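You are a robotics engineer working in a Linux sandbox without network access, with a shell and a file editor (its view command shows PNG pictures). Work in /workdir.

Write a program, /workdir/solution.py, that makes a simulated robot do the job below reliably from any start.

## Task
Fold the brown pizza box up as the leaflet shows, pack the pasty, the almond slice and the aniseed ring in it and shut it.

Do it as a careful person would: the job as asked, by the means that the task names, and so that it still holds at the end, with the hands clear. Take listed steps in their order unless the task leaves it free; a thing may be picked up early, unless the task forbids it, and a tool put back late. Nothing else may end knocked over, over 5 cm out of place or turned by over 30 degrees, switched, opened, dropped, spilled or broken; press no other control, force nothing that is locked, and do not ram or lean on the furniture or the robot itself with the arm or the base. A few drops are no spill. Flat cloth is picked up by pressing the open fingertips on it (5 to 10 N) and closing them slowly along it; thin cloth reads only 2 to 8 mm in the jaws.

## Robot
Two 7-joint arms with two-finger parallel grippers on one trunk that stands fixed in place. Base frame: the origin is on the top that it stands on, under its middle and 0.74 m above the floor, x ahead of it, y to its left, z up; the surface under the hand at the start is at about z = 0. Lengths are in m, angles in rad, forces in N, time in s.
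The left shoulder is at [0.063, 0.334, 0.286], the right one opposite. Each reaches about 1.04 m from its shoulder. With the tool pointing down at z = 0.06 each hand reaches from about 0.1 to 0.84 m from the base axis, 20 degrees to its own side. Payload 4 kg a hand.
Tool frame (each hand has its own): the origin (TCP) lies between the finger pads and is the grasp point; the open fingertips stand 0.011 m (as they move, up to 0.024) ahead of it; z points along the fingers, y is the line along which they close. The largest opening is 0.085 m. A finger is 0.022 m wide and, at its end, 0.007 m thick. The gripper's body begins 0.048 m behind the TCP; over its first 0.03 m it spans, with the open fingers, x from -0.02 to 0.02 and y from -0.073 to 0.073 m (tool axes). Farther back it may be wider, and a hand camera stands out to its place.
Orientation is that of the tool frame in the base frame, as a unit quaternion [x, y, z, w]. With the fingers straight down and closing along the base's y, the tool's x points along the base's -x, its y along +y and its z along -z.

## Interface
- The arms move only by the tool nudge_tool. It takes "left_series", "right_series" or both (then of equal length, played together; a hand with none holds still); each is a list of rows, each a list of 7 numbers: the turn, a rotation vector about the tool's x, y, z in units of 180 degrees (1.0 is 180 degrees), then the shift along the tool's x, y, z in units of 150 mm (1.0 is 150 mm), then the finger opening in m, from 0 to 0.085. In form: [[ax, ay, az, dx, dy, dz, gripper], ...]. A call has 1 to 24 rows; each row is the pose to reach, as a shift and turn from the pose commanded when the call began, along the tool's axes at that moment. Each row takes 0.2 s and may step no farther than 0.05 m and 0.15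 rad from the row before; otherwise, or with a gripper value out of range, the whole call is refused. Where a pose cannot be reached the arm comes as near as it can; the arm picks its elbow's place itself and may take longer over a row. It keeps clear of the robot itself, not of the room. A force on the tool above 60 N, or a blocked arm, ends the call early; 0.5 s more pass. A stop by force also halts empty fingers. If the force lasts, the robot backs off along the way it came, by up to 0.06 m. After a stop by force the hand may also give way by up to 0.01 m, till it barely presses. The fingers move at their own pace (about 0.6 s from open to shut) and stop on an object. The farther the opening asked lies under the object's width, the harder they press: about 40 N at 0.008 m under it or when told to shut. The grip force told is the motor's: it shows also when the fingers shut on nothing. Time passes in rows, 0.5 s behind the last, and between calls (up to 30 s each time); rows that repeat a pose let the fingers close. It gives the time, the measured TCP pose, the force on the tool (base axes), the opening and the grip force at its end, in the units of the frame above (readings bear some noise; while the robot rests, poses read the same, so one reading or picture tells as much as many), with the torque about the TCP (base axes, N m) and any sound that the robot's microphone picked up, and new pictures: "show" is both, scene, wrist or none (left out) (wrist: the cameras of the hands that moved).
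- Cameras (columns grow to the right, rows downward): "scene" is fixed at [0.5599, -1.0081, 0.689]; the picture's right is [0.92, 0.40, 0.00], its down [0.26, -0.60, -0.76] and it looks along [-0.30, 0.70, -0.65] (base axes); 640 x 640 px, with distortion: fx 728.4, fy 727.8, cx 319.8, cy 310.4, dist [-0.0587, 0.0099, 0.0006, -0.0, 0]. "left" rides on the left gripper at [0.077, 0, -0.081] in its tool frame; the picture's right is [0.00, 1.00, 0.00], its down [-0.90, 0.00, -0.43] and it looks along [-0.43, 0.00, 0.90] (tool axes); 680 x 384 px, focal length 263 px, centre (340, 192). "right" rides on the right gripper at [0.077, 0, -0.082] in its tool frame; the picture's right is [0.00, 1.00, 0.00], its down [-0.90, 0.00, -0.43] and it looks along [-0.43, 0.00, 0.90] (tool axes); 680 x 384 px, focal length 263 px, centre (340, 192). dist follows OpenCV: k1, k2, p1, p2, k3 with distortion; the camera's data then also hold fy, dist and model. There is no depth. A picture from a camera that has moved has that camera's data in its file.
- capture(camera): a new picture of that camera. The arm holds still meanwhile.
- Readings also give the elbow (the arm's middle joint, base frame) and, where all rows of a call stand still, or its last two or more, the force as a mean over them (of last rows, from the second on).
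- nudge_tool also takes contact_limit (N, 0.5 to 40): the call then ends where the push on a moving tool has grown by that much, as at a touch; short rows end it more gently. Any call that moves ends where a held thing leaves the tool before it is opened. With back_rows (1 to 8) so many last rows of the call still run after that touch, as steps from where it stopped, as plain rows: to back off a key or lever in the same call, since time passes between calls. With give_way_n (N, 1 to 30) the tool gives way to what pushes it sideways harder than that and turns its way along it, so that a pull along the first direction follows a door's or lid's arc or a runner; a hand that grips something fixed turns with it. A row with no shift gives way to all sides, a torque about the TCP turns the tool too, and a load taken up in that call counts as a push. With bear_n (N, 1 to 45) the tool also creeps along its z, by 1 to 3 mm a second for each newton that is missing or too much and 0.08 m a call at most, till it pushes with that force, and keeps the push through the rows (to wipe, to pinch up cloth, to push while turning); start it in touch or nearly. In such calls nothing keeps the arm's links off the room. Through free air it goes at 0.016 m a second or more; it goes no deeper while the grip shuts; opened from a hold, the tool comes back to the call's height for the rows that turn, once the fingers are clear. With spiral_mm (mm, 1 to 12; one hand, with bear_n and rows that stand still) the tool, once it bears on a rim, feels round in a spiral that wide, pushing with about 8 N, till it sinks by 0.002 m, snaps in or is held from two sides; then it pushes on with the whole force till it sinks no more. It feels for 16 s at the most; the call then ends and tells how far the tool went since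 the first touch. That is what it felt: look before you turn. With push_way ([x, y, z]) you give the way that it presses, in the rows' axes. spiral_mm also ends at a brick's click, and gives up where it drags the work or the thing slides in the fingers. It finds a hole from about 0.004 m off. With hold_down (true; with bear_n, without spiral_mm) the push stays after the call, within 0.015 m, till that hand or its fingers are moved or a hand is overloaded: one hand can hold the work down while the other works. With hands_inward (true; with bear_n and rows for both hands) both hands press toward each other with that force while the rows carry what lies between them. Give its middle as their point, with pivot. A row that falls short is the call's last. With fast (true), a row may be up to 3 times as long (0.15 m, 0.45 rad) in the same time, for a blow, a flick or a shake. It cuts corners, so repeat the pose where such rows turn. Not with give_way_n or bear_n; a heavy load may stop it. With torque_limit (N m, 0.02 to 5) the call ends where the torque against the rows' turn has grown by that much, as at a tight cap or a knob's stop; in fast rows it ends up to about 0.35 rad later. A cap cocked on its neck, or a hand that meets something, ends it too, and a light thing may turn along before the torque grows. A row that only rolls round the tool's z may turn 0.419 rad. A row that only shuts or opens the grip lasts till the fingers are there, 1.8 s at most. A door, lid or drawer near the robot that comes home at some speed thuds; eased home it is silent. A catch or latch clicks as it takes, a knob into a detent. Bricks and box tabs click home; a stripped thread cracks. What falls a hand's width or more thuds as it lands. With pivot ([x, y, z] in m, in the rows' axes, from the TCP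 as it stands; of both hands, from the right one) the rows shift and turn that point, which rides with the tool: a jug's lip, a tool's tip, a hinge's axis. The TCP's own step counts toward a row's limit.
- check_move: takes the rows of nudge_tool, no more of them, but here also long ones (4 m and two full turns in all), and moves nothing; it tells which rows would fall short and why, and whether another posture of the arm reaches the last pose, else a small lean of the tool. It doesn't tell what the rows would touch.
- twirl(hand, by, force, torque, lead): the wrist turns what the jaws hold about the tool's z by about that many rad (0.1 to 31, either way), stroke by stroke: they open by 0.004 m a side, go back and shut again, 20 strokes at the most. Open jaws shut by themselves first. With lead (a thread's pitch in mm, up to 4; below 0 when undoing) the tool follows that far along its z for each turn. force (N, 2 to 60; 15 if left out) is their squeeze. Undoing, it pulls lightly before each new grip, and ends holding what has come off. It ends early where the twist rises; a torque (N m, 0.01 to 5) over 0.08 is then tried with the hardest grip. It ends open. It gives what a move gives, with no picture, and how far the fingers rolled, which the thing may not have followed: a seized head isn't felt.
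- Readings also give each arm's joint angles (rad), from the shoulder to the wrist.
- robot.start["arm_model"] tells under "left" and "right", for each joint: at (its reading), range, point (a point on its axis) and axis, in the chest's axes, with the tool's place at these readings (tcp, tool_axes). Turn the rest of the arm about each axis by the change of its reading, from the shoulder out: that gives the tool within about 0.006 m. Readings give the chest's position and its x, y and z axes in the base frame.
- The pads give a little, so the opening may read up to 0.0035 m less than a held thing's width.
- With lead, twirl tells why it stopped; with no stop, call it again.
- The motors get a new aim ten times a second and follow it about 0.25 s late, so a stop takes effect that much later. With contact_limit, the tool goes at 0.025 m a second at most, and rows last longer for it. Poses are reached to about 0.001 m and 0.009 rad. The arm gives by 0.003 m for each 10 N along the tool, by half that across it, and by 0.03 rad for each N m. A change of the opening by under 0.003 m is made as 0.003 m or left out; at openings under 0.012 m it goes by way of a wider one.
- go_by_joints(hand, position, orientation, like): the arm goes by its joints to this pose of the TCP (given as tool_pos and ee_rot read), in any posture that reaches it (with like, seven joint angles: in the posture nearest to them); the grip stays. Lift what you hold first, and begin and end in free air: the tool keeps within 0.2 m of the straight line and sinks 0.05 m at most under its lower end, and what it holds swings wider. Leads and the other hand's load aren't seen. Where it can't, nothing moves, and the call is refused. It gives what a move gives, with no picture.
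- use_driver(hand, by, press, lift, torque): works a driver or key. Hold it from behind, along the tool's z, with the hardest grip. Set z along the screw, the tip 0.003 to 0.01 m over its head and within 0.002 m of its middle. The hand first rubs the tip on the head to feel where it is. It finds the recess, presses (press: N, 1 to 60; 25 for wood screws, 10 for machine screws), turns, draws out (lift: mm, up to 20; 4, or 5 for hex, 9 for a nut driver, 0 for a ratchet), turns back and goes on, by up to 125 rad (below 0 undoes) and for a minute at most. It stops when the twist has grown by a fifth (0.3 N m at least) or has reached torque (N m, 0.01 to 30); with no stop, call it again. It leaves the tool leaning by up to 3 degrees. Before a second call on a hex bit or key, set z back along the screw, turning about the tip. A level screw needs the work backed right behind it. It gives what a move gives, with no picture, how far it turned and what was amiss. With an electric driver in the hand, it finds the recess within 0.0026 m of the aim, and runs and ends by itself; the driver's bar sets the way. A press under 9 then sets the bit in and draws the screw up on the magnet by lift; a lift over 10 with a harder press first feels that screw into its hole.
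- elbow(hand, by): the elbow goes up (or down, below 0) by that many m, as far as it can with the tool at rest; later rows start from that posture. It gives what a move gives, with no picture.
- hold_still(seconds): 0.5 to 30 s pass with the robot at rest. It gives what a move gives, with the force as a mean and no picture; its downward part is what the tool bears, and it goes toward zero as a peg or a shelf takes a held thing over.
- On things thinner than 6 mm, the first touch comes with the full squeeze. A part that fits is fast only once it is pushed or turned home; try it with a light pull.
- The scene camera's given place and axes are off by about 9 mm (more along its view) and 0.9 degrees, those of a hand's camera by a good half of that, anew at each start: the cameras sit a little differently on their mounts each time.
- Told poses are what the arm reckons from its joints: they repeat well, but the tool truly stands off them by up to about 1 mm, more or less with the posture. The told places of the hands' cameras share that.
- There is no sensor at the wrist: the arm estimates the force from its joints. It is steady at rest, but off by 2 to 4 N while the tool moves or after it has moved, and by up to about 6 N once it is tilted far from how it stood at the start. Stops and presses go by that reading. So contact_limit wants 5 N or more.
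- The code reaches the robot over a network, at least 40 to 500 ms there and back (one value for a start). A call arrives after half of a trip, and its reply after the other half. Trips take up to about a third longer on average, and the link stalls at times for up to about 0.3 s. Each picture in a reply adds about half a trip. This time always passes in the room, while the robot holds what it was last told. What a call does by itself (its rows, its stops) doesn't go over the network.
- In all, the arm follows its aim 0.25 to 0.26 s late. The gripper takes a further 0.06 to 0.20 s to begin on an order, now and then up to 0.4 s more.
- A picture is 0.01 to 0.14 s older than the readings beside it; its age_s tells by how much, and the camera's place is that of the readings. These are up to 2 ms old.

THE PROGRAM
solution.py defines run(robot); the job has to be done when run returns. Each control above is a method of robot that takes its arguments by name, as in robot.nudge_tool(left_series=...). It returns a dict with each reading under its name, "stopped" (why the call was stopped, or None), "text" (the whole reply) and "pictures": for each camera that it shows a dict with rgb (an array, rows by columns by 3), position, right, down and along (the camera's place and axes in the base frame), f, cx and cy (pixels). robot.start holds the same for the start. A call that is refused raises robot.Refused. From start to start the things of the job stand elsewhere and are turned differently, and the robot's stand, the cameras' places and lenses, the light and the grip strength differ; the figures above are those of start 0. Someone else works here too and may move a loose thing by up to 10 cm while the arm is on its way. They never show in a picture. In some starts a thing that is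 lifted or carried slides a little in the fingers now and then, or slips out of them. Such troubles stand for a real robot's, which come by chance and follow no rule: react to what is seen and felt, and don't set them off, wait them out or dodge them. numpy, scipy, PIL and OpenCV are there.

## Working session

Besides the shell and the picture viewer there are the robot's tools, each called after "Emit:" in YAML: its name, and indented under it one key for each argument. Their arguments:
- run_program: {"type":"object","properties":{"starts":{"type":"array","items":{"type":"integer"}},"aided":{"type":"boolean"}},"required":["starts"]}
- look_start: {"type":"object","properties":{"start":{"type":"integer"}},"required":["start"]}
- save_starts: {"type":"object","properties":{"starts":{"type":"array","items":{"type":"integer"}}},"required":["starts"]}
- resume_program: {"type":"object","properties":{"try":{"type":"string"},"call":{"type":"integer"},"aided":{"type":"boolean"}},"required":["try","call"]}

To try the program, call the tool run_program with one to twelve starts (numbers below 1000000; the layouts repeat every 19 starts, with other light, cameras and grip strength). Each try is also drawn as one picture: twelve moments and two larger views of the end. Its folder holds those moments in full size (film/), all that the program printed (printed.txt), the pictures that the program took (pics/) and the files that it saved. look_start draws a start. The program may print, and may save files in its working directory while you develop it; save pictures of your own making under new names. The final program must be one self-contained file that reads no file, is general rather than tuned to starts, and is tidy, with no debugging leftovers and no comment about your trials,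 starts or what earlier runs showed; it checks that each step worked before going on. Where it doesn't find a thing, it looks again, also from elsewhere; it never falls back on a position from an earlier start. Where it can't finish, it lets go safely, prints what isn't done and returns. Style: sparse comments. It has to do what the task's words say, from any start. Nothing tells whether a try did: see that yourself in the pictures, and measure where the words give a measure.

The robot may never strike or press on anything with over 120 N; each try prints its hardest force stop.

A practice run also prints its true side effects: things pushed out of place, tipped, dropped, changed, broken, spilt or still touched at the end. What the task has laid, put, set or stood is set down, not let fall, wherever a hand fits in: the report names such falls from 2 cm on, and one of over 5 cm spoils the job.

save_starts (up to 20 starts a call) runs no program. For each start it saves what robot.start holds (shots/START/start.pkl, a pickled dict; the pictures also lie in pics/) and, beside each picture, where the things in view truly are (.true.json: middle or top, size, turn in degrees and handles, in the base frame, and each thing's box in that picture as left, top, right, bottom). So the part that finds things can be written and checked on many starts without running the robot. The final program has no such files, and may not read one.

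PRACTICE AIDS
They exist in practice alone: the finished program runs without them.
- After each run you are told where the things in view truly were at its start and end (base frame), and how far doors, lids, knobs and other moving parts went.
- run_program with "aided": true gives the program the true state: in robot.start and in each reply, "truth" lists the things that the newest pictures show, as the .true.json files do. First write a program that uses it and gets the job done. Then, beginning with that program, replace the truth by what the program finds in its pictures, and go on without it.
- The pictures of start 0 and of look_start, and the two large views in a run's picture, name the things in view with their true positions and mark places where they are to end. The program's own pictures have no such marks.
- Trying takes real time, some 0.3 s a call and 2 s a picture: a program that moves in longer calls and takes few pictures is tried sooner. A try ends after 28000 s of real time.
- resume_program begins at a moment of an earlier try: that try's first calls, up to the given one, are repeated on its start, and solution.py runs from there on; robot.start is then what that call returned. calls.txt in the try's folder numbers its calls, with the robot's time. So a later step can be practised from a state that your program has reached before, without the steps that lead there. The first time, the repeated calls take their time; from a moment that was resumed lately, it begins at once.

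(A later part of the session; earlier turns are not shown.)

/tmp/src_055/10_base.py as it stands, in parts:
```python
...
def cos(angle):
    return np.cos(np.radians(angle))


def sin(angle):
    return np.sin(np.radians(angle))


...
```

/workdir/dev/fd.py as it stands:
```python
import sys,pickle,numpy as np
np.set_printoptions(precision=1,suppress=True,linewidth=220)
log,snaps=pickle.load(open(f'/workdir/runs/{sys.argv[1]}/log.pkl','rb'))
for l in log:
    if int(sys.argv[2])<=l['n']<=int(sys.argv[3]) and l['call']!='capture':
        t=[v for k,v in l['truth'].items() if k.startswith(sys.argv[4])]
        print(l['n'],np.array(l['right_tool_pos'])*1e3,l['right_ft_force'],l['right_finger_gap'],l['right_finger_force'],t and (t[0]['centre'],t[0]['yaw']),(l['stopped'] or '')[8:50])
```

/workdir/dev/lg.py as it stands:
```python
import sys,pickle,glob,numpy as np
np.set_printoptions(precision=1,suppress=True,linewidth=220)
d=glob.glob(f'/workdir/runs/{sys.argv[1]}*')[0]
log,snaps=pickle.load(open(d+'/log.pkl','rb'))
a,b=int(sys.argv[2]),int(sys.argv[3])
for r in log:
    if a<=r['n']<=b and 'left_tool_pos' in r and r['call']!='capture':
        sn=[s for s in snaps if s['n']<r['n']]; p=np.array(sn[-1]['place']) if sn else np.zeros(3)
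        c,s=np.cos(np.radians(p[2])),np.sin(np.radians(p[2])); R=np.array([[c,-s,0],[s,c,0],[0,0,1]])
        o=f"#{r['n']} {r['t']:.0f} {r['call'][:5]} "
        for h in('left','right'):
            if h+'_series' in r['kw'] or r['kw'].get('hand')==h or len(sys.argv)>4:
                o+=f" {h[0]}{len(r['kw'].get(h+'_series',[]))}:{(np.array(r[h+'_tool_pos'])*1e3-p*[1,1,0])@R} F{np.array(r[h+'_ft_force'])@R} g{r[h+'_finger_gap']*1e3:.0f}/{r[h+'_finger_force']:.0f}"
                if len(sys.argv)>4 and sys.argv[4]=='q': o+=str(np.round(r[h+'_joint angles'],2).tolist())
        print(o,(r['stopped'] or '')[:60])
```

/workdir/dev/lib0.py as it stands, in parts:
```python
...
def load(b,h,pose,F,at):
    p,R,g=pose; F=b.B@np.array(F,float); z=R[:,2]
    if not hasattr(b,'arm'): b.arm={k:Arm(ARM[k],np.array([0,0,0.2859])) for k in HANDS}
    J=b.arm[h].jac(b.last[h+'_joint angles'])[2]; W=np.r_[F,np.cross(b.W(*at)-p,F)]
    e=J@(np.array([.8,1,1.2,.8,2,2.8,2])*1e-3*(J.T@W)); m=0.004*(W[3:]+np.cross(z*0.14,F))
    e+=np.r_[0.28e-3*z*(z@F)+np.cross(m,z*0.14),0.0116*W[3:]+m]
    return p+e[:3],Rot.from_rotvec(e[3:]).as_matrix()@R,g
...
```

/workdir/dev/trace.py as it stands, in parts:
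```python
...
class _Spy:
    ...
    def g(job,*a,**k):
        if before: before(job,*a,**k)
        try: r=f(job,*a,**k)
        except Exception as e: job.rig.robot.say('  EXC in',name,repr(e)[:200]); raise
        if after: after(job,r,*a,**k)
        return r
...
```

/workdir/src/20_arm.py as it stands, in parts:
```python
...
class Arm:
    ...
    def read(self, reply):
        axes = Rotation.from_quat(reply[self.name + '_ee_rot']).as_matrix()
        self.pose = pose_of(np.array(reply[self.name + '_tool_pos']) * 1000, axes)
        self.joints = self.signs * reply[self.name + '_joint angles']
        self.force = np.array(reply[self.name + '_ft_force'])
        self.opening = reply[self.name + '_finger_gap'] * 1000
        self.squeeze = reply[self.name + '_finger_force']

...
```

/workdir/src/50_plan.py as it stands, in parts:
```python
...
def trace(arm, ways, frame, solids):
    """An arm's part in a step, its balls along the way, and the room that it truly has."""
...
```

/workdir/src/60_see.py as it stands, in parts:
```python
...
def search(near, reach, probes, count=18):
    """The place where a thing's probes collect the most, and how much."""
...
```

```bash
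cd /workdir; cat dev/trace.py; ls dev
```

```text
# ======== development tracing (not part of the final program)
import pickle as _pk, traceback as _tb
np.set_printoptions(precision=1, suppress=True, linewidth=220)
_SH={'inner wall':'iw','rim':'wt','front wall':'fw','right front ear':'rfe','left front ear':'lfe','right back ear':'rbe','left back ear':'lbe','right side':'rs','left side':'ls','back wall':'bw','lid':'lid','flap':'flap','right wing':'rw','left wing':'lw','right tab':'rt','left tab':'lt'}
_TN={'wall top':'rim','lid flap':'flap','right lid wing':'right wing','left lid wing':'left wing'}
class _Spy:
    def __init__(s, robot):
        s.r=robot; s.start=robot.start; s.Refused=robot.Refused; s.log=[]; s.n=0; s.t=0; s.truth={}; s.lines=[]; s.snaps=[]; s.pics=0
    def __getattr__(s, name):
        def call(**kw):
            s.n+=1
            try: r=getattr(s.r,name)(**kw)
            except s.Refused as e: s.say('REFUSED',name,e); raise
            s.t=r.get('t',s.t); s.pics+=name=='capture'
            tr={_TN.get(n:=t['name'].replace('brown pizza box ',''),n):t|{'n':s.n} for t in r.get('truth',[])}; s.truth.update(tr)
            s.log.append({k:v for k,v in r.items() if k not in('pictures','truth')}|{'call':name,'kw':kw,'n':s.n,'truth':tr})
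            ex=[l for l in r['text'].split('\n') if any(k in l for k in ('stopped','reach','heard'))]
            if ex: s.say('  !',*[l[:150] for l in ex])
            return r
        return call
    def say(s,*a):
        l=f'#{s.n} {s.t:.0f}s '+' '.join(map(str,a)); s.lines+=[l]*(l not in s.lines[-1:]); open('trace.txt','w').write('\n'.join(s.lines)+'\n')
    def true_place(s):
        P={'right side':(86.5,0),'left side':(-86.5,0),'front wall':(0,-91.5),'back wall':(0,91.5)}; fresh={n:t for n,t in s.truth.items() if t['n']>s.n-4}
        A=[complex(*v) for n,v in P.items() if n in fresh]; Q=[complex(*fresh[n]['pivot'][:2])*1e3 for n in P if n in fresh]
        if len(A)<2: return None,fresh
        A=np.array(A);Q=np.array(Q); a=np.angle(np.sum((Q-Q.mean())*np.conj(A-A.mean()))); o=Q.mean()-A.mean()*np.exp(1j*a)
        return np.array([o.real,o.imag,np.degrees(a)]),fresh
def _state(job,names=()):
    s=job.rig.robot; p,fresh=s.true_place()
    return f"{job.place} err{wrap(job.place-p) if p is not None else ''} "+' '.join(f"{_SH[n]}={a:.0f}"+(f"({fresh[n]['now']:.0f})" if n in fresh and abs(fresh[n]['now']-a)>1.5 else '') for n,a in job.folds.items() if n in names or n in fresh and abs(fresh[n]['now']-a)>7)
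def _wrap(name,before=None,after=None):
    f=getattr(Job,name)
    def g(job,*a,**k):
        if before: before(job,*a,**k)
        try: r=f(job,*a,**k)
        except Exception as e: job.rig.robot.say('  EXC in',name,repr(e)[:200]); raise
        if after: after(job,r,*a,**k)
        return r
    setattr(Job,name,g)
def _snap(job,tag,**more):
    s=job.rig.robot
    s.snaps.append(dict(tag=tag,n=s.n,pics=s.pics,place=job.place.tolist(),folds={k:float(v) for k,v in job.folds.items()},mounts={k:v.tolist() for k,v in job.rig.mounts.items()},room=[job.room.table.tolist(),job.room.board.tolist(),job.room.leaflet.tolist()],clicks=job.rig.clicks,true=s.true_place(),**more))
    _pk.dump((s.log,s.snaps),open('log.pkl','wb'))
def _way(p): w=p.ways[len(p.ways)//2]; z=w.pose[:3,2]; return f"{p.arm.name[0]}:at{p.ways[0].at[:2].round()} tilt{np.degrees(np.arccos(-z[2])):.0f}@{np.degrees(np.arctan2(-z[1],-z[0])):.0f} cam{np.degrees(np.arctan2(w.pose[1,0],w.pose[0,0])):.0f}"
_wrap('survey',after=lambda j,r:(j.rig.robot.say('SURVEY',_state(j),'board',j.room.board,'leaflet',j.room.leaflet,*j.rig.mounts.values()),_snap(j,'survey')))
_wrap('choose',before=lambda j,g:_snap(j,'choose',left=[[m(j.folds).name for m in x] for x in g]))
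_wrap('attempt',before=lambda j,m,parts:j.rig.robot.say('STEP',m(j.folds).name,*map(_way,parts)),after=None)
_wrap('meets',after=lambda j,r,st:j.rig.robot.say('   ',r,_state(j,sum(st.wanted,()))))
_wrap('confirm');_wrap('carry')
_wrap('slide',before=lambda j,*a:j.rig.robot.say('SLIDE'),after=lambda j,r,*a:j.rig.robot.say('   ',_state(j)))
_wrap('measure',before=lambda j,v,names=(),g=():_snap(j,'measure',views=len(v),names=list(names),guesses=list(g)),after=lambda j,r,v,names=(),g=():(_snap(j,'measured'),not names and j.folds['lid']+j.folds['back wall']>40 and j.rig.robot.say('    pre',_state(j,('back wall','lid','right wing','left wing')))))
_wrap('look_from',before=lambda j,arm,t,h,*a:j.room and any(j.folds.values()) and j.rig.robot.say('  look',arm.name,h))
_sf=search_food
def search_food(v,food,*a):
    R=r,sc=_sf(v,food,*a); t=_SPY[0].truth.get(food.name)
    _SPY[0].lines[-1]+=f" {food.name[:3]}{sc:.2f}"+('' if sc<1 else f"e{r[:2]-np.array(t['centre'][:2])*1e3}" if t else f'{r.round()}')
    return R
_wrap('pack',before=lambda j:(_snap(j,'pack'),j.rig.robot.say('PACK')))
_SPY=[]
_tk=track
def track(p,P):
    r=_tk(p,P)
    if norm(r-p)>12: _SPY[0].say('  TRACKED',p,r,[(t['centre'],t['yaw']) for k,t in _SPY[0].truth.items() if k in('leaflet','baking board')])
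    return r
_gg=Rig.grip_gently
def _g(r,arm,w): _gg(r,arm,w); r.robot.say(f'   grip {arm.gap:.1f} {arm.squeeze}')
Rig.grip_gently=_g
_vw=Rig.views
def _v(r,*c):
    V=_vw(r,*c)
    for v,l in zip(V,r.robot.log[-len(V):]): l['told']=v.told
    return V
Rig.views=_v
_ft=Rig.play
def _p(r,tracks,frame=np.eye(4),**k):
    _ft(r,tracks,frame,**k)
    for arm,w in tracks.items():
        if w[-1].check=='grip': r.robot.lines[-1]+=f' g{arm.opening:.1f}'
        elif w[-1].check=='free': r.robot.lines[-1]+=f' f{norm(arm.force):.0f}'
        elif w[-1].check:
            way=moved(w[-1],frame); al=way.force/norm(way.force); r.robot.lines[-1]+=f" [{((arm.pose@np.linalg.inv(way.pose)@[*way.at,1])[:3]-way.at)@al:.1f} {-arm.force@al:.0f}N]"
Rig.play=_p
_nt=Rig.note
def _n(r,reply):
    _nt(r,reply); r.robot.log[-1]['aims']={a.name:(a.aim,a.gap) for a in r.arms}; return reply
Rig.note=_n
_run=run
def run(robot):
    spy=_Spy(robot); _SPY.append(spy)
    try: _run(spy)
    except Exception: spy.say(_tb.format_exc()[-700:])
    _pk.dump((spy.log,spy.snaps),open('log.pkl','wb'))
an1.py
an2.py
an3.py
an4.py
an5.py
armdata.py
build.sh
dry.py
drys.py
e1.py
e10.py
e11.py
e12.py
e13.py
e14.py
e15.py
e16.py
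e17.py
e18.py
e19.py
e2.py
e20.py
e21.py
e22.py
e23.py
e24.py
e3.py
e4.py
e5.py
e6.py
e7.py
e8.py
e9.py
ed.py
fall.py
fd.py
first.py
fitk.py
hold.py
kin.py
lg.py
lib0.py
mall.py
maps.py
mk.sh
moved.py
mr.py
ms.py
resume.py
s1.py
sall.py
sheet.py
sv.py
tr.sh
trace.py
trk.py
v0.py
v1.py
v2.py
vis.py
x1.py
x2.py
x3.py
x4.py
x5.py
```

```bash
cd /workdir; cat > dev/front.py <<'E'
# truth angles of the front through lift/roll steps
import sys,pickle,glob,re,numpy as np
for d in sorted(glob.glob('/workdir/runs/'+sys.argv[1])):
    try: log,snaps=pickle.load(open(d+'/log.pkl','rb'))
    except Exception: continue
    L=open(d+'/trace.txt').read().split('\n')
    st=[(int(l.split()[0][1:]),l) for l in L if ' STEP ' in l]
    print('==',d.split('/')[-1])
    k=0
    for (a,l),(b,_) in zip(st,st[1:]+[(9999,'')]):
        if 'front wall' in l:
            k+=1
            if k>int(sys.argv[2]): break
            o=[]
            for r in log:
                if a<r['n']<=b and r['call']=='nudge_tool':
                    t=r['truth']; s='/'.join(f"{t[n]['now']:.0f}" if n in t else '-' for n in('front wall','rim','inner wall'))
                    if not o or o[-1]!=s: o.append(s)
            print('  ',l.split()[3],re.search(r'(\w):at\[.*?\] (\S+ \S+)',l).groups(),' '.join(o),re.findall(r' g[\d.]+',l)[-1:])
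E
OMP_NUM_THREADS=1 timeout 200 python dev/front.py '05[57]_*' 4
```

```text
== 055_start10
   fold ('r', 'tilt13@-158 cam-1') 0/-0/-0 76/25/14 37/12/7 []
   roll ('l', 'tilt12@-90 cam0') 37/12/7 91/84/18 90/72/108 90/74/104 90/75/104 [' g9.2']
== 055_start14
   fold ('r', 'tilt5@-90 cam0') 0/-0/-0 76/18/21 38/9/12 []
   roll ('r', 'tilt12@-90 cam0') 38/9/12 91/76/27 90/72/109 90/72/108 90/74/104 [' g9.2']
== 055_start15
   fold ('r', 'tilt5@-90 cam-180') 0/-0/-0 75/26/13 38/13/6 []
   roll ('r', 'tilt16@-130 cam178') 38/13/6 91/29/14 84/75/14 86/74/12 91/68/9 52/43/6 [' g39.5']
   roll ('r', 'tilt7@-90 cam180') 52/43/6 86/83/13 90/72/109 90/72/108 90/75/104 [' g9.2']
== 055_start17
   fold ('r', 'tilt5@-90 cam0') 0/0/-0 77/23/14 38/12/8 []
   roll ('r', 'tilt12@-90 cam0') 38/12/8 91/83/19 90/72/108 90/73/108 90/74/104 90/75/104 [' g9.1']
== 055_start18
   fold ('l', 'tilt5@-90 cam-180') 0/-0/-0 0/0/-0 76/18/22 38/8/12 []
   roll ('l', 'tilt12@-90 cam180') 38/8/12 91/77/26 90/71/109 90/72/108 90/74/105 90/74/104 [' g9.2']
== 055_start19
   fold ('r', 'tilt5@-90 cam-180') 0/0/0 76/20/18 37/10/10 []
   roll ('r', 'tilt12@-90 cam180') 37/10/10 91/77/24 90/71/109 90/72/109 90/74/104 [' g9.2']
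== 055_start2
   fold ('r', 'tilt5@-90 cam0') 0/0/-0 77/18/23 38/8/13 []
   roll ('r', 'tilt12@-90 cam0') 38/8/13 91/73/30 90/72/108 90/74/104 [' g9.1']
== 055_start20
   fold ('r', 'tilt5@-90 cam-180') 0/-0/-0 77/19/20 38/9/11 []
   roll ('r', 'tilt12@-90 cam180') 38/9/11 91/74/27 90/72/108 90/74/104 [' g9.3']
== 055_start22
   fold ('r', 'tilt5@-90 cam0') 0/-0/-0 78/18/22 39/9/12 38/9/12 []
   roll ('r', 'tilt12@-90 cam0') 38/9/12 91/72/30 90/72/108 90/74/104 90/75/104 [' g9.2']
== 055_start23
   fold ('r', 'tilt5@-90 cam-180') 0/-0/-0 75/21/20 37/10/10 []
   roll ('r', 'tilt12@-90 cam180') 37/10/10 91/77/24 90/72/108 90/74/104 90/75/104 [' g9.2']
== 055_start7
   fold ('l', 'tilt5@-90 cam-180') 0/0/-0 75/22/20 37/10/10 []
   roll ('l', 'tilt12@-90 cam180') 37/10/10 91/76/25 90/72/108 90/74/104 [' g9.2']
== 055_start9
   fold ('l', 'tilt5@-90 cam-180') 0/-0/-0 77/17/22 38/8/12 []
   roll ('l', 'tilt12@-90 cam180') 38/8/12 91/74/30 90/71/109 90/72/109 90/74/105 90/74/104 [' g9.4']
== 057_start10
   fold ('r', 'tilt13@-158 cam-1') 0/-0/-0 75/22/18 37/11/9 []
   roll ('l', 'tilt12@-90 cam0') 37/11/9 91/80/22 90/72/108 90/74/104 90/75/104 [' g9.2']
== 057_start17
   fold ('r', 'tilt5@-90 cam-180') 0/-0/-0 77/23/15 38/12/8 []
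   roll ('r', 'tilt12@-90 cam180') 38/12/8 91/81/20 90/72/108 90/74/104 90/75/104 [' g9.1']
== 057_start22
   fold ('r', 'tilt5@-90 cam0') 0/-0/-0 77/20/18 39/10/10 []
   roll ('r', 'tilt12@-90 cam0') 39/10/10 38/10/10 91/22/16 62/93/20 62/93/19 75/85/13 50/54/10 -/54/10 [' g34.8']
   roll ('r', 'tilt15@-90 cam180') -/54/10 50/54/10 76/81/15 91/95/58 86/88/46 52/56/32 -/56/32 [' g52.8']
   roll ('r', 'tilt15@-90 cam180') -/56/32 52/56/32 88/97/53 90/71/109 90/72/108 89/76/103 89/76/102 [' g9.2']
== 057_start24
   fold ('r', 'tilt5@-90 cam0') 0/-0/-0 77/18/22 38/9/12 []
   roll ('r', 'tilt12@-90 cam0') 38/9/12 91/73/29 90/71/109 90/74/105 90/74/104 [' g9.2']
== 057_start25
   fold ('r', 'tilt5@-90 cam-180') 0/-0/-0 77/20/19 38/10/11 []
   roll ('r', 'tilt12@-90 cam180') 38/10/11 91/76/26 90/72/109 90/74/104 [' g9.2']
== 057_start28
   fold ('r', 'tilt5@-90 cam0') 0/-0/-0 74/24/19 36/11/9 []
   roll ('r', 'tilt12@-90 cam0') 36/11/9 90/79/22 90/70/110 90/71/109 90/74/105 [' g9.4']
== 057_start29
   fold ('r', 'tilt13@-158 cam-1') 0/-0/-0 75/24/15 37/12/7 []
   roll ('l', 'tilt12@-90 cam0') 37/12/7 91/82/19 90/71/109 90/72/109 90/72/108 90/74/104 90/75/104 [' g9.2']
== 057_start30
   fold ('r', 'tilt5@-90 cam0') 0/-0/-0 0/0/0 78/19/18 39/10/11 []
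   roll ('r', 'tilt12@-90 cam0') 39/10/11 91/76/26 90/71/109 52/52/63 [' g9.2']
   roll ('r', 'tilt15@-90 cam180') 52/52/63 87/68/89 90/69/111 52/52/65 [' g9.2']
   roll ('r', 'tilt15@-90 cam180') 52/52/65 86/59/95 90/65/115 52/43/67 []
== 057_start31
   fold ('r', 'tilt5@-90 cam0') 0/-0/-0 -0/-0/0 77/17/22 38/8/12 []
   roll ('r', 'tilt12@-90 cam0') 38/8/12 91/72/29 90/72/109 90/74/104 [' g9.2']
== 057_start32
   fold ('r', 'tilt5@-90 cam0') 0/-0/-0 0/0/0 79/21/15 39/12/9 []
   roll ('r', 'tilt12@-90 cam0') 39/12/9 91/80/22 90/72/108 90/75/104 [' g9.2']
== 057_start35
   fold ('r', 'tilt5@-90 cam0') 0/-0/-0 76/22/18 37/11/9 []
   roll ('r', 'tilt12@-90 cam0') 37/11/9 91/79/22 90/72/109 90/72/108 90/74/104 [' g9.1']
== 057_start36
   fold ('r', 'tilt5@-90 cam-180') 0/0/-0 77/18/19 38/10/12 []
   roll ('r', 'tilt12@-90 cam180') 38/10/12 91/75/27 90/71/109 90/74/105 [' g9.2']
```

```bash
cd /workdir; cat > /tmp/b.py <<'E'
import sys,pickle,glob,re,numpy as np
np.set_printoptions(precision=1,suppress=True,linewidth=220)
first=True
for d in sorted(glob.glob('/workdir/runs/05[57]_*')):
    log,snaps=pickle.load(open(d+'/log.pkl','rb'))
    L=open(d+'/trace.txt').read().split('\n')
    st=[(int(l.split()[0][1:]),l) for l in L if ' STEP ' in l]
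    for (a,l),(b,_) in zip(st,st[1:]+[(9999,'')]):
        if 'roll in' in l and ' g9.' in l:
            h={'l':'left','r':'right'}[re.search(r'(\w):at',l)[1]]
            R=[r for r in log if a<r['n']<=b and r['call']=='nudge_tool']
            i=max(i for i,r in enumerate(R) if 0.008<r[h+'_finger_gap']<0.01); r=R[i]; t=r['truth']; u=R[i+1]['truth']
            if first: print(t.keys(), t['inner wall']); first=False
            P={'right side':(86.5,0),'left side':(-86.5,0),'front wall':(0,-91.5),'back wall':(0,91.5)}
            A=np.array([complex(*v) for n,v in P.items() if n in t]); Q=np.array([complex(*t[n]['pivot'][:2])*1e3 for n in P if n in t])
            if len(A)<2: print(d[-11:],'?'); continue
            an=np.angle(np.sum((Q-Q.mean())*np.conj(A-A.mean()))); o=Q.mean()-A.mean()*np.exp(1j*an)
            c,s=np.cos(an),np.sin(an); M=np.array([[c,-s,0],[s,c,0],[0,0,1]])
            pos=(np.array(r[h+'_tool_pos'])*1e3-[o.real,o.imag,0])@M; aim=(r['aims'][h][0][:3,3]-[o.real,o.imag,0])@M
            f=lambda t:'/'.join(f"{t[n]['now']:.1f}" if n in t else '-' for n in('front wall','rim','inner wall','right front ear','left front ear'))
            print(d[-11:],h[0],pos,'aim',aim,'F',np.array(r[h+'_ft_force'])@M,r[h+'_finger_force'],f(t),'->',f(u))
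E
OMP_NUM_THREADS=1 timeout 200 python /tmp/b.py; sed -n 1,60p src/30_box.py
```

```text
dict_keys(['brown pizza box', 'pasty', 'inside', 'almond slice', 'aniseed ring', 'inner wall', 'front wall', 'rim', 'right front ear', 'left front ear', 'left side', 'left back ear', 'back wall', 'right back ear', 'right side', 'lid']) {'name': 'brown pizza box inner wall', 'centre': [0.22, 0.083, 0.023], 'handles': [[0.22, 0.083, 0.012]], 'moves': 'turns', 'axis': [-0.79, -0.62, 0.0], 'pivot': [0.22, 0.083, 0.042], 'now': 108.1, 'shut_open': [90.0, 0.0], 'n': 197}
055_start10 l [ -0.  -88.3  28.8] aim [ -0.2 -85.9  29.5] F [ 0.3 -3.4 -0.9] 19.9 90.0/72.1/108.1/89.5/89.5 -> 89.5/74.4/104.1/89.5/89.5
055_start14 r [ -1.2 -87.3  28.6] aim [ -1.  -86.9  29.5] F [ 0.  -0.1 -1.6] 26.2 89.9/71.7/108.5/89.5/89.5 -> 89.5/74.0/104.5/89.5/89.5
055_start15 r [  0.9 -88.2  28.9] aim [  1.  -84.7  29.5] F [ 0.6 -6.4 -6.8] 21.3 90.1/71.8/108.4/89.6/89.6 -> 89.5/74.6/104.0/89.5/89.5
055_start17 r [  2.3 -88.3  29.1] aim [  1.4 -87.   29.5] F [ 1.3 -4.  -0.3] 22.8 90.0/72.6/107.7/89.5/89.5 -> 89.5/74.4/104.1/89.5/89.5
055_start18 l [  0.4 -88.5  28.4] aim [ -0.2 -87.7  29.5] F [ 0.2 -1.2 -5.1] 24.6 90.0/71.8/108.4/89.5/89.5 -> 89.5/73.9/104.6/89.5/89.5
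055_start19 r [  0.7 -88.2  28.6] aim [  0.7 -86.   29.5] F [ 1.8 -4.3 -5.1] 25.4 90.0/71.7/108.6/89.5/89.5 -> 89.5/74.2/104.3/89.5/89.5
/055_start2 r [ -0.4 -87.7  28.5] aim [  0.1 -85.5  29.5] F [-2.3 -6.1 -5.2] 35.8 90.2/71.9/108.4/89.6/89.6 -> 89.5/74.2/104.4/89.5/89.5
055_start20 r [ -0.3 -88.   28.8] aim [ -0.4 -85.4  29.5] F [ 0.1 -3.5 -5.8] 19.4 90.0/71.9/108.3/89.6/89.6 -> 89.5/74.3/104.3/89.5/89.5
055_start22 r [  1.1 -88.5  28.6] aim [  1.  -85.8  29.5] F [ 0.7 -4.9 -4.4] 16.5 90.0/72.3/107.9/89.6/89.6 -> 89.5/74.3/104.2/89.5/89.5
055_start23 r [  0.9 -88.9  29. ] aim [  1.4 -87.9  29.5] F [-3.2 -1.3  0.1] 24.3 90.0/72.1/108.1/89.5/89.5 -> 89.5/74.3/104.2/89.5/89.5
/055_start7 l [  0.1 -88.2  28.7] aim [  0.3 -86.5  29.5] F [-2.1 -3.6 -2.8] 29.8 90.0/72.1/108.2/89.5/89.5 -> 89.5/74.0/104.5/89.5/89.5
/055_start9 l [ -0.2 -88.1  28. ] aim [ -0.9 -85.8  29.5] F [-3.1 -4.1 -6.1] 22.9 90.1/71.5/108.8/89.6/89.6 -> 89.5/73.9/104.6/89.5/89.5
057_start10 l [ -0.4 -88.2  28.9] aim [ -0.5 -86.3  29.5] F [-0.7 -1.2 -2.2] 23.4 90.0/72.3/108.0/89.5/89.5 -> 89.5/74.5/104.0/89.5/89.5
057_start17 r [  1.6 -88.   29.2] aim [  1.  -86.1  29.5] F [ 1.8 -3.7  0.4] 17.9 90.1/72.4/107.9/89.6/89.6 -> 89.5/74.3/104.2/89.5/89.5
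057_start22 r [ -1.  -88.4  27.9] aim [ -0.8 -87.1  29.5] F [-1.1 -3.  -1.6] 31.3 90.0/71.8/108.4/89.5/89.5 -> 89.4/75.9/102.7/89.5/89.5
057_start24 r [  0.4 -88.5  28.5] aim [  0.8 -87.   29.5] F [ 1.  -0.9 -0.1] 23.4 90.0/71.3/109.0/89.5/89.5 -> 89.5/73.9/104.7/89.5/89.5
057_start25 r [ -1.  -87.4  28.9] aim [ -0.9 -85.4  29.5] F [-0.4 -2.9 -3.4] 23.7 90.0/71.7/108.6/89.5/89.5 -> 89.5/74.0/104.5/89.5/89.5
057_start28 r [ -1.6 -88.4  28.7] aim [ -0.9 -86.2  29.5] F [-0.6 -1.8 -0.9] 41.2 90.0/70.8/109.4/89.5/89.5 -> 89.5/73.6/104.9/89.5/89.5
057_start29 l [  0.3 -88.4  28.3] aim [  0.5 -85.9  29.5] F [ 1.6 -3.4 -6.6] 19.2 90.0/71.9/108.4/89.5/89.5 -> 89.5/74.3/104.3/89.5/89.5
057_start30 r [  1.1 -88.1  28.9] aim [  1.  -86.1  29.5] F [-0.5 -2.  -6.5] 32.0 90.2/71.3/109.0/89.6/89.6 -> 51.8/52.1/62.8/87.0/86.6
057_start30 r [ -0.5 -88.1  27.8] aim [ -0.4 -88.7  29.5] F [-0.   1.4 -6.2] 43.0 90.0/69.3/110.8/89.5/89.5 -> 51.8/52.1/65.3/86.8/86.6
057_start30 r [  7.4 -88.4  29.2] aim [  7.3 -89.9  31. ] F [-1.9  2.7 -3.9] 42.6 90.0/68.8/111.4/89.5/89.5 -> 52.1/43.4/67.2/87.0/87.0
057_start30 r [ -1.  -88.4  27.4] aim [ -1.5 -90.5  29.5] F [-0.7  5.3 -2.7] 42.8 90.5/62.1/117.5/89.8/89.8 -> 52.2/39.7/68.1/87.2/87.2
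057_start30 r [ -5.8 -88.5  35.7] aim [ -6.6 -87.5  31. ] F [-1.6 -1.1 10.2] 42.5 90.5/61.2/118.3/89.8/89.8 -> 52.1/39.7/68.1/84.7/84.6
057_start30 r [ -6.9 -87.8  29. ] aim [ -6.2 -90.5  31. ] F [-0.9  4.7 -6.6] 42.9 90.3/64.6/115.2/89.7/89.7 -> 52.1/39.7/68.1/86.2/86.2
057_start31 r [ -0.3 -88.5  28.7] aim [ -0.4 -86.6  29.5] F [-1.  -2.4 -5.6] 31.8 90.0/71.7/108.6/89.5/89.5 -> 89.5/74.1/104.5/89.5/89.5
057_start32 r [ -0.  -88.7  29.5] aim [  0.3 -85.3  29.5] F [ 1.  -4.1 -3. ] 17.7 90.2/72.4/107.8/89.6/89.6 -> 89.5/74.6/103.9/89.5/89.5
057_start35 r [ -1.8 -88.2  28.6] aim [ -1.3 -87.3  29.5] F [-2.  -2.  -0.3] 32.8 89.9/71.9/108.4/89.5/89.5 -> 89.5/74.2/104.3/89.5/89.5
057_start36 r [  1.2 -88.5  28.1] aim [  0.8 -87.4  29.5] F [ 2.5 -0.8  0.3] 34.4 90.0/71.3/108.9/89.5/89.5 -> 89.5/73.6/104.9/89.5/89.5
# ---------------------------------------------------------------- the things

CARD = 2.8
HALF_WIDTH, HALF_DEPTH, WALL, RIM, LID, FLAP = 86.5, 91.5, 38.2, 6.8, 173.0, 29.0
Panel = namedtuple('Panel', 'parent hinge outward outline')


def cut_panels():
    """The flat blank: each panel's parent, a point of its crease, its way out and its outline."""
    def mirrored(*half):
        return np.array([*half, *((-x, y) for x, y in half[::-1])], float)

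    panels = {
        'floor': Panel(None, None, None, mirrored((86.5, -91.5), (86.5, 91.5))),
        'front wall': Panel('floor', -91.5 * Y, -Y, mirrored((86.5, -129.7), (86.5, -91.5))),
        'rim': Panel('front wall', -129.7 * Y, -Y, mirrored((83, -136.5), (83, -129.7))),
        'inner wall': Panel('rim', -136.5 * Y, -Y, mirrored((81, -171.5), (83, -136.5))),
        'back wall': Panel('floor', 91.5 * Y, Y, mirrored((86.5, 91.5), (86.5, 129.7))),
        'lid': Panel('back wall', 129.7 * Y, Y, mirrored((82, 129.7), (82, 302.7))),
        'flap': Panel('lid', 302.7 * Y, Y, mirrored((77, 302.7), (65, 331.5)))}
    for s, side in ((1, 'right'), (-1, 'left')):
        def outline(*points):
            return (np.array(points, float) * [s, 1])[::s]

        panels[side + ' side'] = Panel('floor', s * 86.5 * X, s * X, outline(
            (86.5, -88.2), (123.5, -88.2), (123.5, 88.2), (86.5, 88.2)))
        panels[side + ' front ear'] = Panel(side + ' side', -88.2 * Y, -Y, outline(
            (89, -136), (112, -136), (122, -118), (122, -88.2), (89, -88.2)))
        panels[side + ' back ear'] = Panel(side + ' side', 88.2 * Y, Y, outline(
            (89, 88.2), (122, 88.2), (122, 113), (112, 133), (89, 133)))
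        panels[side + ' wing'] = Panel('lid', s * 82 * X, s * X, outline(
            (82, 134.5), (94, 141), (103, 152), (111, 168), (111, 284), (82, 296)))
        panels[side + ' tab'] = Panel('inner wall', -171.5 * Y, -Y, outline(
            (32, -174.3), (63, -174.3), (64.5, -171.5), (30.5, -171.5)))
    return panels


PANELS = cut_panels()


def panel_poses(folds):
    poses = {'floor': np.eye(4)}
    for name, panel in list(PANELS.items())[1:]:
        axes = turn(np.cross(panel.outward, Z), folds.get(name, 0))
        hinge = panel.hinge + CARD / 2 * Z
        poses[name] = poses[panel.parent] @ pose_of(hinge - axes @ hinge, axes)
    return poses


def prism(outline, height):
    return np.array([(x, y, z) for z in (0, height) for x, y in outline])


def box_corners(folds):
    """The corners of each panel in the box's frame."""
    return {name: carried(pose, prism(PANELS[name].outline, CARD))
            for name, pose in panel_poses(folds).items()}


def box_solids(folds):
```

```bash
cd /workdir; sed -n 14,34p runs/057_start22/trace.txt | cut -c1-200; OMP_NUM_THREADS=1 timeout 100 python dev/lg.py 057_start22 170 183 a | cut -c1-200;  OMP_NUM_THREADS=1 timeout 100 python dev/lg.py 057_start22 203 213 a | cut -c1-200; OMP_NUM_THREADS=1 timeout 100 python dev/lg.py 057_start22 232 245 a | cut -c1-200
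```

```text
#130 348s STEP turn in the left front ear r:at[-135. -121.] tilt0@-180 cam0 l:at[22. 25.] tilt38@30 cam30 f2
#146 377s     True [ 276.7 -460.3   69.4] err[0.5 0.9 0.1] lfe=102(83)
#146 377s STEP fold up the front wall r:at[   0. -182.] tilt5@-90 cam0 l:at[22. 25.] tilt38@30 cam30 [0.0 6N] [1.1 14N] [0.2 16N]
#165 409s     True [ 291.7 -466.4   69.3] err[15.7 -4.9  0.2] fw=61(39) wt=0(10) iw=0(10) lfe=102(83)
#165 409s STEP roll in the front wall r:at[   0. -178.] tilt12@-90 cam0 l:at[22. 25.] tilt38@30 cam30 g35.2 g34.8
#186 455s     False [ 273.8 -459.4   69.4] err[-2.7  2.4  0.1] fw=44(50) iw=19(10) lfe=102(86)
#186 455s   look right 400
#191 472s     False [ 276.3 -460.4   69.3] err[-0.2  1.4  0.1] fw=47 iw=22(10) lfe=102(86)
#191 472s   EXC in attempt Failed('could not roll in the front wall')
#195 476s STEP roll in the front wall r:at[   0. -161.] tilt15@-90 cam180 l:at[22. 25.] tilt38@30 cam-150 g53.2 g52.8
#216 525s     False [ 273.2 -461.9   69.4] err[-3.3 -0.1  0.1] fw=46(52) iw=25(32) lfe=102(87)
#216 525s   look right 400
#221 538s     False [ 277.6 -460.9   69.3] err[1.1 0.9 0. ] fw=52 wt=68(56) iw=25(32)
#221 538s   EXC in attempt Failed('could not roll in the front wall')
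#225 541s STEP roll in the front wall r:at[   0. -160.] tilt15@-90 cam180 l:at[22. 25.] tilt38@30 cam-150 g9.2 g9.2
#243 582s     True [ 277.7 -461.5   69.1] err[ 1.2  0.2 -0.1] fw=92(89) wt=90(76) iw=90(102)
#243 582s STEP click the tabs home r:at[  0. -86.] tilt0@-180 cam180 l:at[22. 25.] tilt38@30 cam-150
#254 602s   ! heard: click, click
#259 609s     True [ 277.1 -461.9   69.4] err[0.6 0.4 0.1] 
#259 609s SLIDE
#272 647s     [ 351.4 -537.3    9.6] err[ 0.4 -0.8  0.1] 
#172 430 nudge  l4:[27.2 27.7 34.6] F[1.8 1.9 1.7] g0/26 r0:[   0.7 -189.7   97.7] F[-0.2 -0.2 -0.3] g0/23 
#175 433 nudge  l5:[27.1 28.2 27. ] F[ 1.8  4.  28.9] g0/22 r0:[   0.6 -189.7   97.9] F[-0.4 -0.3 -0.4] g0/23 
#176 440 nudge  l0:[27.  28.2 27. ] F[ 1.6  4.  28.8] g0/22 r24:[  0.  -84.6  58.4] F[-0.7 -2.4  4.3] g40/1 
#177 445 nudge  l0:[27.  28.2 27. ] F[ 1.7  3.9 28.8] g0/22 r24:[ -0.1 -84.7  31.3] F[-2.  -0.6  3.5] g35/11 
#178 446 nudge  l0:[27.  28.2 27. ] F[ 1.8  3.8 28.8] g0/22 r2:[ -0.1 -84.7  31.3] F[-2.  -0.6  3.6] g35/12 
#179 450 nudge  l0:[27.  28.2 27. ] F[ 1.7  3.9 28.8] g0/22 r11:[ -0.1 -84.7  31.3] F[-2.  -0.6  3.5] g35/12 
#180 451 nudge  l2:[26.8 28.1 27.6] F[1.4 2.3 4.4] g0/22 r2:[ -0.1 -84.3  31.7] F[-1.4 -0.9  0.4] g35/12 
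#181 452 nudge  l0:[26.8 28.1 27.6] F[1.1 2.2 4.6] g0/22 r1:[  0. -86.  33.] F[-1.3 -2.5  2.8] g53/1 
#182 453 nudge  l0:[26.8 28.  27.6] F[1.1 2.2 5.1] g0/22 r3:[  0.2 -84.7  98.8] F[-0.4 -1.  -2.7] g48/0 
#183 455 nudge  l3:[26.8 28.6 99.6] F[0.5 2.3 2.3] g0/26 r0:[  0.2 -84.7  98.3] F[-0.6 -1.1 -2.2] g48/0 
#205 502 nudge  l5:[27.4 28.  27.1] F[ 2.5  4.4 30.5] g0/22 r0:[   2.1 -138.   109. ] F[-1.2 -0.5  0.1] g70/0 
#206 508 nudge  l0:[27.3 28.1 27.1] F[ 2.   4.3 29.3] g0/22 r24:[ -0.1 -77.4  72.2] F[-1.7  0.2  0.4] g32/0 
#207 513 nudge  l0:[27.3 28.2 27.1] F[ 2.2  4.4 29.2] g0/23 r24:[  0.1 -90.6  33.6] F[-0.2 -6.   5.4] g53/14 
#208 515 nudge  l0:[27.3 28.3 27.1] F[ 2.1  4.4 29.1] g0/22 r7:[  0.1 -90.6  33.9] F[-0.2 -5.5  6.9] g53/13 
#209 518 nudge  l0:[27.3 28.3 27.1] F[ 2.1  4.4 29.1] g0/22 r11:[ -0.2 -90.3  33.8] F[ 0.5 -5.   8.4] g53/12 
#210 520 nudge  l2:[27.3 28.4 27.8] F[0.7 1.5 2.6] g0/22 r2:[ -0.1 -90.9  35.7] F[-0.7 -0.2  4.9] g51/13 
#211 522 nudge  l0:[27.2 28.5 27.8] F[0.4 2.2 2.5] g0/22 r1:[ -0.1 -91.   36.1] F[-1.6  0.2  0.1] g64/0 
#212 523 nudge  l0:[27.3 28.1 27.7] F[0.5 1.9 3.9] g0/22 r3:[ -0.1 -89.9  97.9] F[-0.9  0.6 -2.4] g64/0 
#213 525 nudge  l3:[27.7 28.4 99.1] F[1.5 2.3 1.5] g0/26 r0:[  0.2 -89.8  97.5] F[-1.   0.5 -2.3] g64/0 
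#232 560 nudge  l4:[27.5 28.4 34.8] F[1.3 1.3 1. ] g0/26 r0:[   2.6 -136.7  111.5] F[-0.3 -0.7 -0.4] g70/0 
#235 562 nudge  l5:[26.7 28.3 26.9] F[ 1.4  3.9 29.1] g0/22 r0:[   2.6 -136.7  111.1] F[-0.4 -0.8  0.1] g70/0 
#236 568 nudge  l0:[26.5 28.2 26.9] F[ 1.9  3.5 29.2] g0/22 r24:[ -0.  -79.9  36.1] F[ 0.   1.1 -0.6] g25/1 
#237 573 nudge  l0:[26.3 28.2 26.9] F[ 1.8  2.6 29.2] g0/22 r19:[ -0.2 -86.9  27.9] F[-0.9 -2.9 -1.7] g9/31 
#238 576 nudge  l0:[26.3 28.3 26.9] F[ 1.9  2.7 29.2] g0/21 r11:[ -0.2 -86.8  27.9] F[-1.1 -3.  -1.6] g9/31 
#239 579 nudge  l0:[26.3 28.3 26.9] F[ 1.6  2.8 28.9] g0/22 r11:[  0.2 -97.6  99.2] F[ 0.8 -0.9 -1.1] g60/0 
#240 582 nudge  l9:[ 27.3  28.4 100.2] F[1.1 2.5 0.5] g0/25 r0:[  0.2 -97.6  99.3] F[ 0.5 -1.  -1.3] g60/0 
#244 587 nudge  l0:[ 25.2  27.7 101.1] F[1.1 2.1 1.5] g0/26 r1:[ -1.8 -98.4  99.4] F[ 0.5 -1.  -1.2] g0/24 
#245 588 go_by  l0:[ 25.2  27.6 101. ] F[1.  2.1 1.3] g0/26 r0:[  0.3 -86.8  99. ] F[-0.4  0.3 -0.7] g0/25 
```

```bash
cd /workdir; cat > dev/errs.py <<'E'
# place errors (box frame) after each measure; those above a limit
import sys,pickle,glob,numpy as np
np.set_printoptions(precision=1,suppress=True,linewidth=220)
for d in sorted(glob.glob('/workdir/runs/'+sys.argv[1])):
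    log,snaps=pickle.load(open(d+'/log.pkl','rb')); L=open(d+'/trace.txt').read().split('\n')
    st=[(int(l.split()[0][1:]),l.split(':at')[0][l.find('s ')+2:]) for l in L if ' STEP ' in l or 'SLIDE' in l]
    for m,s in zip(snaps,snaps[1:]):
        if s['tag']=='measured' and s['true'][0] is not None:
            t=s['true'][0]; e=np.array(s['place'])-t; e[2]=(e[2]+180)%360-180; a=np.radians(t[2]); e[:2]=e[:2]@[[np.cos(a),-np.sin(a)],[np.sin(a),np.cos(a)]]
            if np.hypot(*e[:2])>float(sys.argv[2]):
                print(d[-11:],s['n'],'post' if m.get('names') else 'pre ',[x for n,x in st if n<s['n']][-1],e,{k:(round(v),round(s['true'][1][k]['now'])) for k,v in s['folds'].items() if k in s['true'][1] and abs(v-s['true'][1][k]['now'])>8})
E
OMP_NUM_THREADS=1 timeout 200 python dev/errs.py '05[57]_*' 3.3 | cut -c1-230
```

```text
055_start15 223 pre  STEP click the tabs home r [ 1.7 -3.4 -0.1] {'rim': (90, 75), 'inner wall': (90, 104)}
055_start17 227 pre  STEP click the tabs home r [ 1.3 -3.9 -0. ] {'rim': (90, 75), 'inner wall': (90, 104)}
055_start17 373 post STEP fold in the flap l [ 1.1 -3.1  0.5] {'flap': (137, 95)}
055_start23 282 post STEP crease the right wing r [ 0.4 -3.9  0.8] {'right wing': (41, 50)}
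055_start23 290 pre  STEP crease the left wing l [ 0.6 -3.8  0.8] {}
055_start23 303 post STEP crease the left wing l [ 1.3 -3.5  0.1] {'left wing': (42, 50)}
055_start23 426 pre  SLIDE [ 3.2 -2.   0. ] {}
055_start23 445 pre  STEP press the lid shut l [ 3.6 -2.1  0.2] {}
055_start23 450 post STEP press the lid shut l [ 3.4 -2.2  0. ] {}
/055_start9 211 pre  STEP click the tabs home l [ 1.  -4.6  0. ] {'front wall': (100, 90), 'rim': (90, 74), 'inner wall': (90, 104)}
057_start22 165 post STEP fold up the front wall r [  1.  -16.4   0.2] {'front wall': (61, 39), 'rim': (0, 10), 'inner wall': (0, 10), 'left front ear': (102, 83)}
057_start22 171 pre  STEP roll in the front wall r [  1.3 -16.3  -0.1] {'front wall': (57, 39), 'rim': (0, 10), 'inner wall': (0, 10), 'left front ear': (102, 83)}
057_start22 186 post STEP roll in the front wall r [1.3 3.4 0.1] {'inner wall': (19, 10), 'left front ear': (102, 86)}
057_start30 186 post STEP roll in the front wall r [-0.1 -5.2 -0.1] {'front wall': (61, 52), 'rim': (90, 52), 'inner wall': (90, 63)}
057_start30 201 pre  STEP roll in the front wall r [ 0.1 -4.3 -0.5] {'rim': (90, 52), 'inner wall': (90, 63)}
057_start30 213 post STEP roll in the front wall r [-0.6 -9.4 -0.7] {'front wall': (70, 52), 'rim': (90, 52), 'inner wall': (90, 65)}
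057_start30 228 pre  STEP roll in the front wall r [ 0.2 -5.7 -0.1] {'rim': (90, 52), 'inner wall': (90, 65)}
057_start30 255 pre  STEP roll in the front wall r [-0.  -5.6  0. ] {'front wall': (60, 52), 'rim': (90, 43), 'inner wall': (90, 67)}
057_start30 282 pre  STEP roll in the front wall r [-0.4 -6.5 -0.3] {'rim': (90, 43), 'inner wall': (90, 67)}
057_start30 294 post STEP roll in the front wall r [-0.6 -6.4 -0.2] {'front wall': (62, 52), 'rim': (90, 40), 'inner wall': (90, 68)}
057_start30 316 pre  SLIDE [  1.8 -10.9   0. ] {'front wall': (37, 17), 'rim': (90, 30), 'inner wall': (90, 61), 'left side': (90, 75), 'left front ear': (90, 70)}
057_start30 371 pre  STEP roll in the front wall r [ 0.2 -6.1 -0.1] {'rim': (90, 40), 'inner wall': (90, 68)}
057_start35 240 pre  STEP click the tabs home r [-0.5 -4.3 -0.3] {'front wall': (103, 90), 'rim': (90, 74), 'inner wall': (90, 104)}
057_start36 225 pre  STEP click the tabs home r [ 1.2 -3.1 -0.1] {'rim': (90, 74), 'inner wall': (90, 105)}
057_start36 490 pre  SLIDE [ 1.5 -3.5 -0.3] {}
```

```bash
cd /workdir; cat dev/mr.py; OMP_NUM_THREADS=1 timeout 200 python dev/mr.py 057_start22:165
```

```text
# re-run measures offline with all the pictures taken in them: mr.py RUN:N ... ; draws the two worst views of each
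exec(open('/workdir/dev/v0.py').read())
out=[]
_mf=misfit; LAST=[0]; _fb=fit_box
def fit_box(*a): LAST[0]=_fb(*a); return LAST[0]
for arg in sys.argv[1:]:
    run,n=arg.split(':')
    log,snaps,rv=runlog(run); i=[i for i,s in enumerate(snaps) if s['tag']=='measure' and s['n']<=int(n)][-1]; s=snaps[i]
    place0,folds0,M,room=unsnap(s); changed=[tuple(n) for n in s['names']]
    end=snaps[i+1]['pics']-(snaps[i+1].get('views') or 0) if i+1<len(snaps) else 10**6
    allv=rv(s['pics']-s['views'],end,M); folds0=(s.get("guesses") or [folds0])[0]
    for n in sorted({s['views'],len(allv)}):
        views=allv[:n]; ok=match_box(views,place0,folds0,changed,room); place,folds,doubt=LAST[0]
        print(arg,s['n'],n,bool(ok),place,f'doubt {doubt:.2f} misfit {misfit(views,place,folds):.3f} {misfit(views,place,folds,room):.3f}',[round(float(misfit([v],place,folds,room)),3) for v in views])
    print('   true',s['true'][0],{k:(round(folds[k]),round(t['now'])) for k,t in s['true'][1].items() if k in folds and abs(t['now']-folds[k])>3})
    for v in sorted(views,key=lambda v:-np.nan_to_num(misfit([v],place,folds,room),posinf=0)*v.brown[box_cover(v,place,folds)].sum())[:2]:
        im=draw(v,place,folds,1); c=box_cover(v,place,folds)
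        im[v.blue&ndimage.binary_erosion(c,iterations=4)]=(255,0,255); im[v.card_on_table(room)&~ndimage.binary_dilation(c,iterations=4)]=(0,0,255)
        if v.camera=='scene': im=cv2.getRectSubPix(im,(680,384),tuple(v.pixels(carried(on_table(place),np.array([[0,60,30.]])))[0]))
        out.append(cv2.resize(im,None,fx=.75,fy=.75,interpolation=cv2.INTER_AREA))
cv2.imwrite('/tmp/o.png',np.vstack([np.hstack(out[i:i+2]) for i in range(0,len(out),2)]))
057_start22:165 165 3 False [ 274.99 -460.02   69.21] doubt 0.89 misfit 0.000 0.000 [0.0, 0.0, 0.0]
   true [ 276.   -461.5    69.13] {'front wall': (34, 39), 'rim': (17, 10), 'left front ear': (102, 83)}
```

View /tmp/o.png

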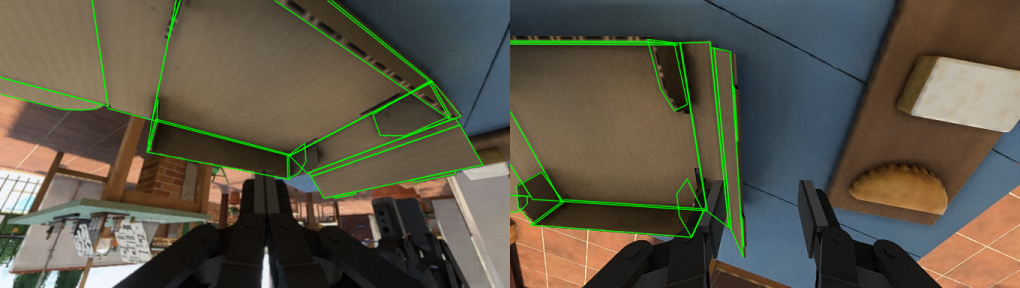

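```bash
cd /workdir; OMP_NUM_THREADS=1 timeout 100 python dev/fd.py 057_start17 446 480 'almond slice' | cut -c1-200; grep -h "grip " runs/057_start*/trace.txt | awk '{printf "%s/%s ", $4,$5}'; echo; grep -H "EXC\|TRACKED" runs/057_start*/trace.txt | grep -v start30 | cut -c1-220; for d in runs/057_start*; do echo $d $(grep -c "look .* 400" $d/trace.txt); done | xargs
```

```text
446 [ 272.5 -488.9   60.2] [0.3, -0.2, -0.9] 0.0665 0.1 ([0.273, -0.482, 0.023], 82.0) 
448 [ 271.4 -490.8   40.7] [-0.1, 0.0, -0.1] 0.0665 0.0 ([0.273, -0.482, 0.023], 82.0) 
449 [ 271.4 -490.8   40.8] [-0.1, 0.0, 0.0] 0.0384 0.1 ([0.273, -0.482, 0.023], 82.0) 
450 [ 271.4 -490.8   40.8] [-0.3, 0.0, -0.2] 0.0384 0.0 ([0.273, -0.482, 0.023], 82.0) 
451 [ 271.4 -490.9   40.8] [-0.2, -0.1, 0.0] 0.0384 1.4 ([0.273, -0.482, 0.023], 82.0) 
452 [ 271.5 -490.9   40.8] [-0.3, 0.0, 0.0] 0.0379 1.7 ([0.273, -0.482, 0.023], 82.0) 
453 [ 271.3 -491.3   40.1] [-0.2, 0.3, 0.0] 0.0377 2.2 ([0.273, -0.482, 0.023], 80.0) in row 5 (right hand): the held thing left
454 [ 271.3 -491.3   40.1] [-0.3, 0.3, -0.3] 0.0377 1.4 ([0.273, -0.482, 0.023], 80.0) 
455 [ 271.5 -491.3   40.2] [0.0, 0.1, -0.3] 0.0377 2.2 ([0.273, -0.482, 0.023], 80.0) in row 5 (right hand): the held thing left
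456 [ 271.5 -491.3   40.2] [0.0, 0.0, -0.2] 0.0377 2.1 ([0.273, -0.482, 0.023], 80.0) 
457 [ 271.5 -491.4   40.3] [0.0, 0.1, -0.1] 0.0377 3.3 ([0.273, -0.482, 0.023], 80.0) 
458 [ 271.4 -491.    76.1] [-0.1, 0.7, -1.8] 0.036 0.1 ([0.273, -0.481, 0.023], 80.0) 
459 [ 271.7 -490.1   75.9] [-0.2, -0.2, -1.6] 0.036 0.0 ([0.273, -0.481, 0.023], 80.0) in row 1 (right hand): the held thing left
460 [ 271.7 -490.    75.9] [-0.3, 0.1, -1.6] 0.036 0.2 ([0.273, -0.481, 0.023], 80.0) 
461 [ 271.7 -489.9  100.7] [-0.2, -0.5, -0.9] 0.036 0.1 ([0.273, -0.481, 0.023], 80.0) 
465 [ 271.7 -490.1  100.2] [-0.1, -0.4, -0.9] 0.036 0.1 ([0.273, -0.481, 0.023], 80.0) 
466 [ 233.2 -422.8  208.9] [-1.1, -1.5, -0.7] 0.036 0.0 ([0.273, -0.481, 0.023], 80.0) 
467 [ 233.4 -423.   208.8] [-1.1, -1.4, -0.6] 0.0852 0.0 ([0.273, -0.481, 0.023], 80.0) 
469 [ 233.4 -423.   208.8] [-1.1, -1.5, -0.7] 0.0665 0.0 ([0.273, -0.481, 0.023], 80.0) 
470 [ 271.3 -488.1   95.4] [0.4, 0.8, -1.1] 0.0665 0.1 ([0.273, -0.481, 0.023], 80.0) 
471 [ 271.3 -487.6   60. ] [0.1, 0.7, -0.2] 0.0665 0.1 ([0.273, -0.481, 0.023], 80.0) 
473 [ 271.2 -489.6   41. ] [0.0, 0.5, -0.1] 0.0665 0.0 ([0.273, -0.481, 0.023], 80.0) 
474 [ 271.2 -489.6   41. ] [0.0, 0.3, 0.0] 0.0384 0.2 ([0.273, -0.481, 0.023], 80.0) 
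475 [ 271.2 -489.6   41. ] [0.0, 0.4, -0.1] 0.0384 0.0 ([0.273, -0.481, 0.023], 80.0) 
476 [ 271.2 -489.6   41. ] [0.0, 0.5, 0.1] 0.0379 0.7 ([0.273, -0.481, 0.023], 80.0) 
477 [ 271.2 -489.6   41. ] [0.0, 0.3, -0.1] 0.0379 0.3 ([0.273, -0.481, 0.023], 80.0) 
478 [ 271.2 -489.6   41. ] [0.0, 0.4, 0.1] 0.0377 1.8 ([0.273, -0.481, 0.023], 80.0) 
479 [ 271.5 -489.8   40.2] [0.0, 0.8, -1.0] 0.0377 1.3 ([0.273, -0.481, 0.023], 80.0) in row 5 (right hand): the held thing left
480 [ 271.6 -489.9   40.2] [0.0, 0.7, -0.9] 0.0377 2.0 ([0.273, -0.481, 0.023], 80.0) 
33.4/2.8 36.2/3.0 49.8/3.6 34.5/3.5 36.2/3.3 36.2/3.2 50.9/3.8 35.5/3.0 36.2/3.3 51.6/3.0 35.2/3.0 36.5/3.0 49.1/3.3 34.5/3.2 36.5/3.2 47.7/4.1 35.9/2.8 36.5/3.4 50.9/3.0 34.8/18.4 36.2/3.3 49.5/3.3 35.2/3.4 36.6/2.8 51.2/2.9 35.2/2.9 35.8/3.4 49.8/2.9 34.1/3.3 36.2/3.2 51.2/3.8 35.2/3.3 36.6/3.0 51.6/2.8 
runs/057_start17/trace.txt:#459 1046s   EXC in carry Failed('a pastry slipped from the fingers')
runs/057_start22/trace.txt:#191 472s   EXC in attempt Failed('could not roll in the front wall')
runs/057_start22/trace.txt:#221 538s   EXC in attempt Failed('could not roll in the front wall')
runs/057_start10 0 runs/057_start17 0 runs/057_start22 2 runs/057_start24 0 runs/057_start25 0 runs/057_start28 1 runs/057_start29 1 runs/057_start30 9 runs/057_start31 0 runs/057_start32 0 runs/057_start35 0 runs/057_start36 0
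```

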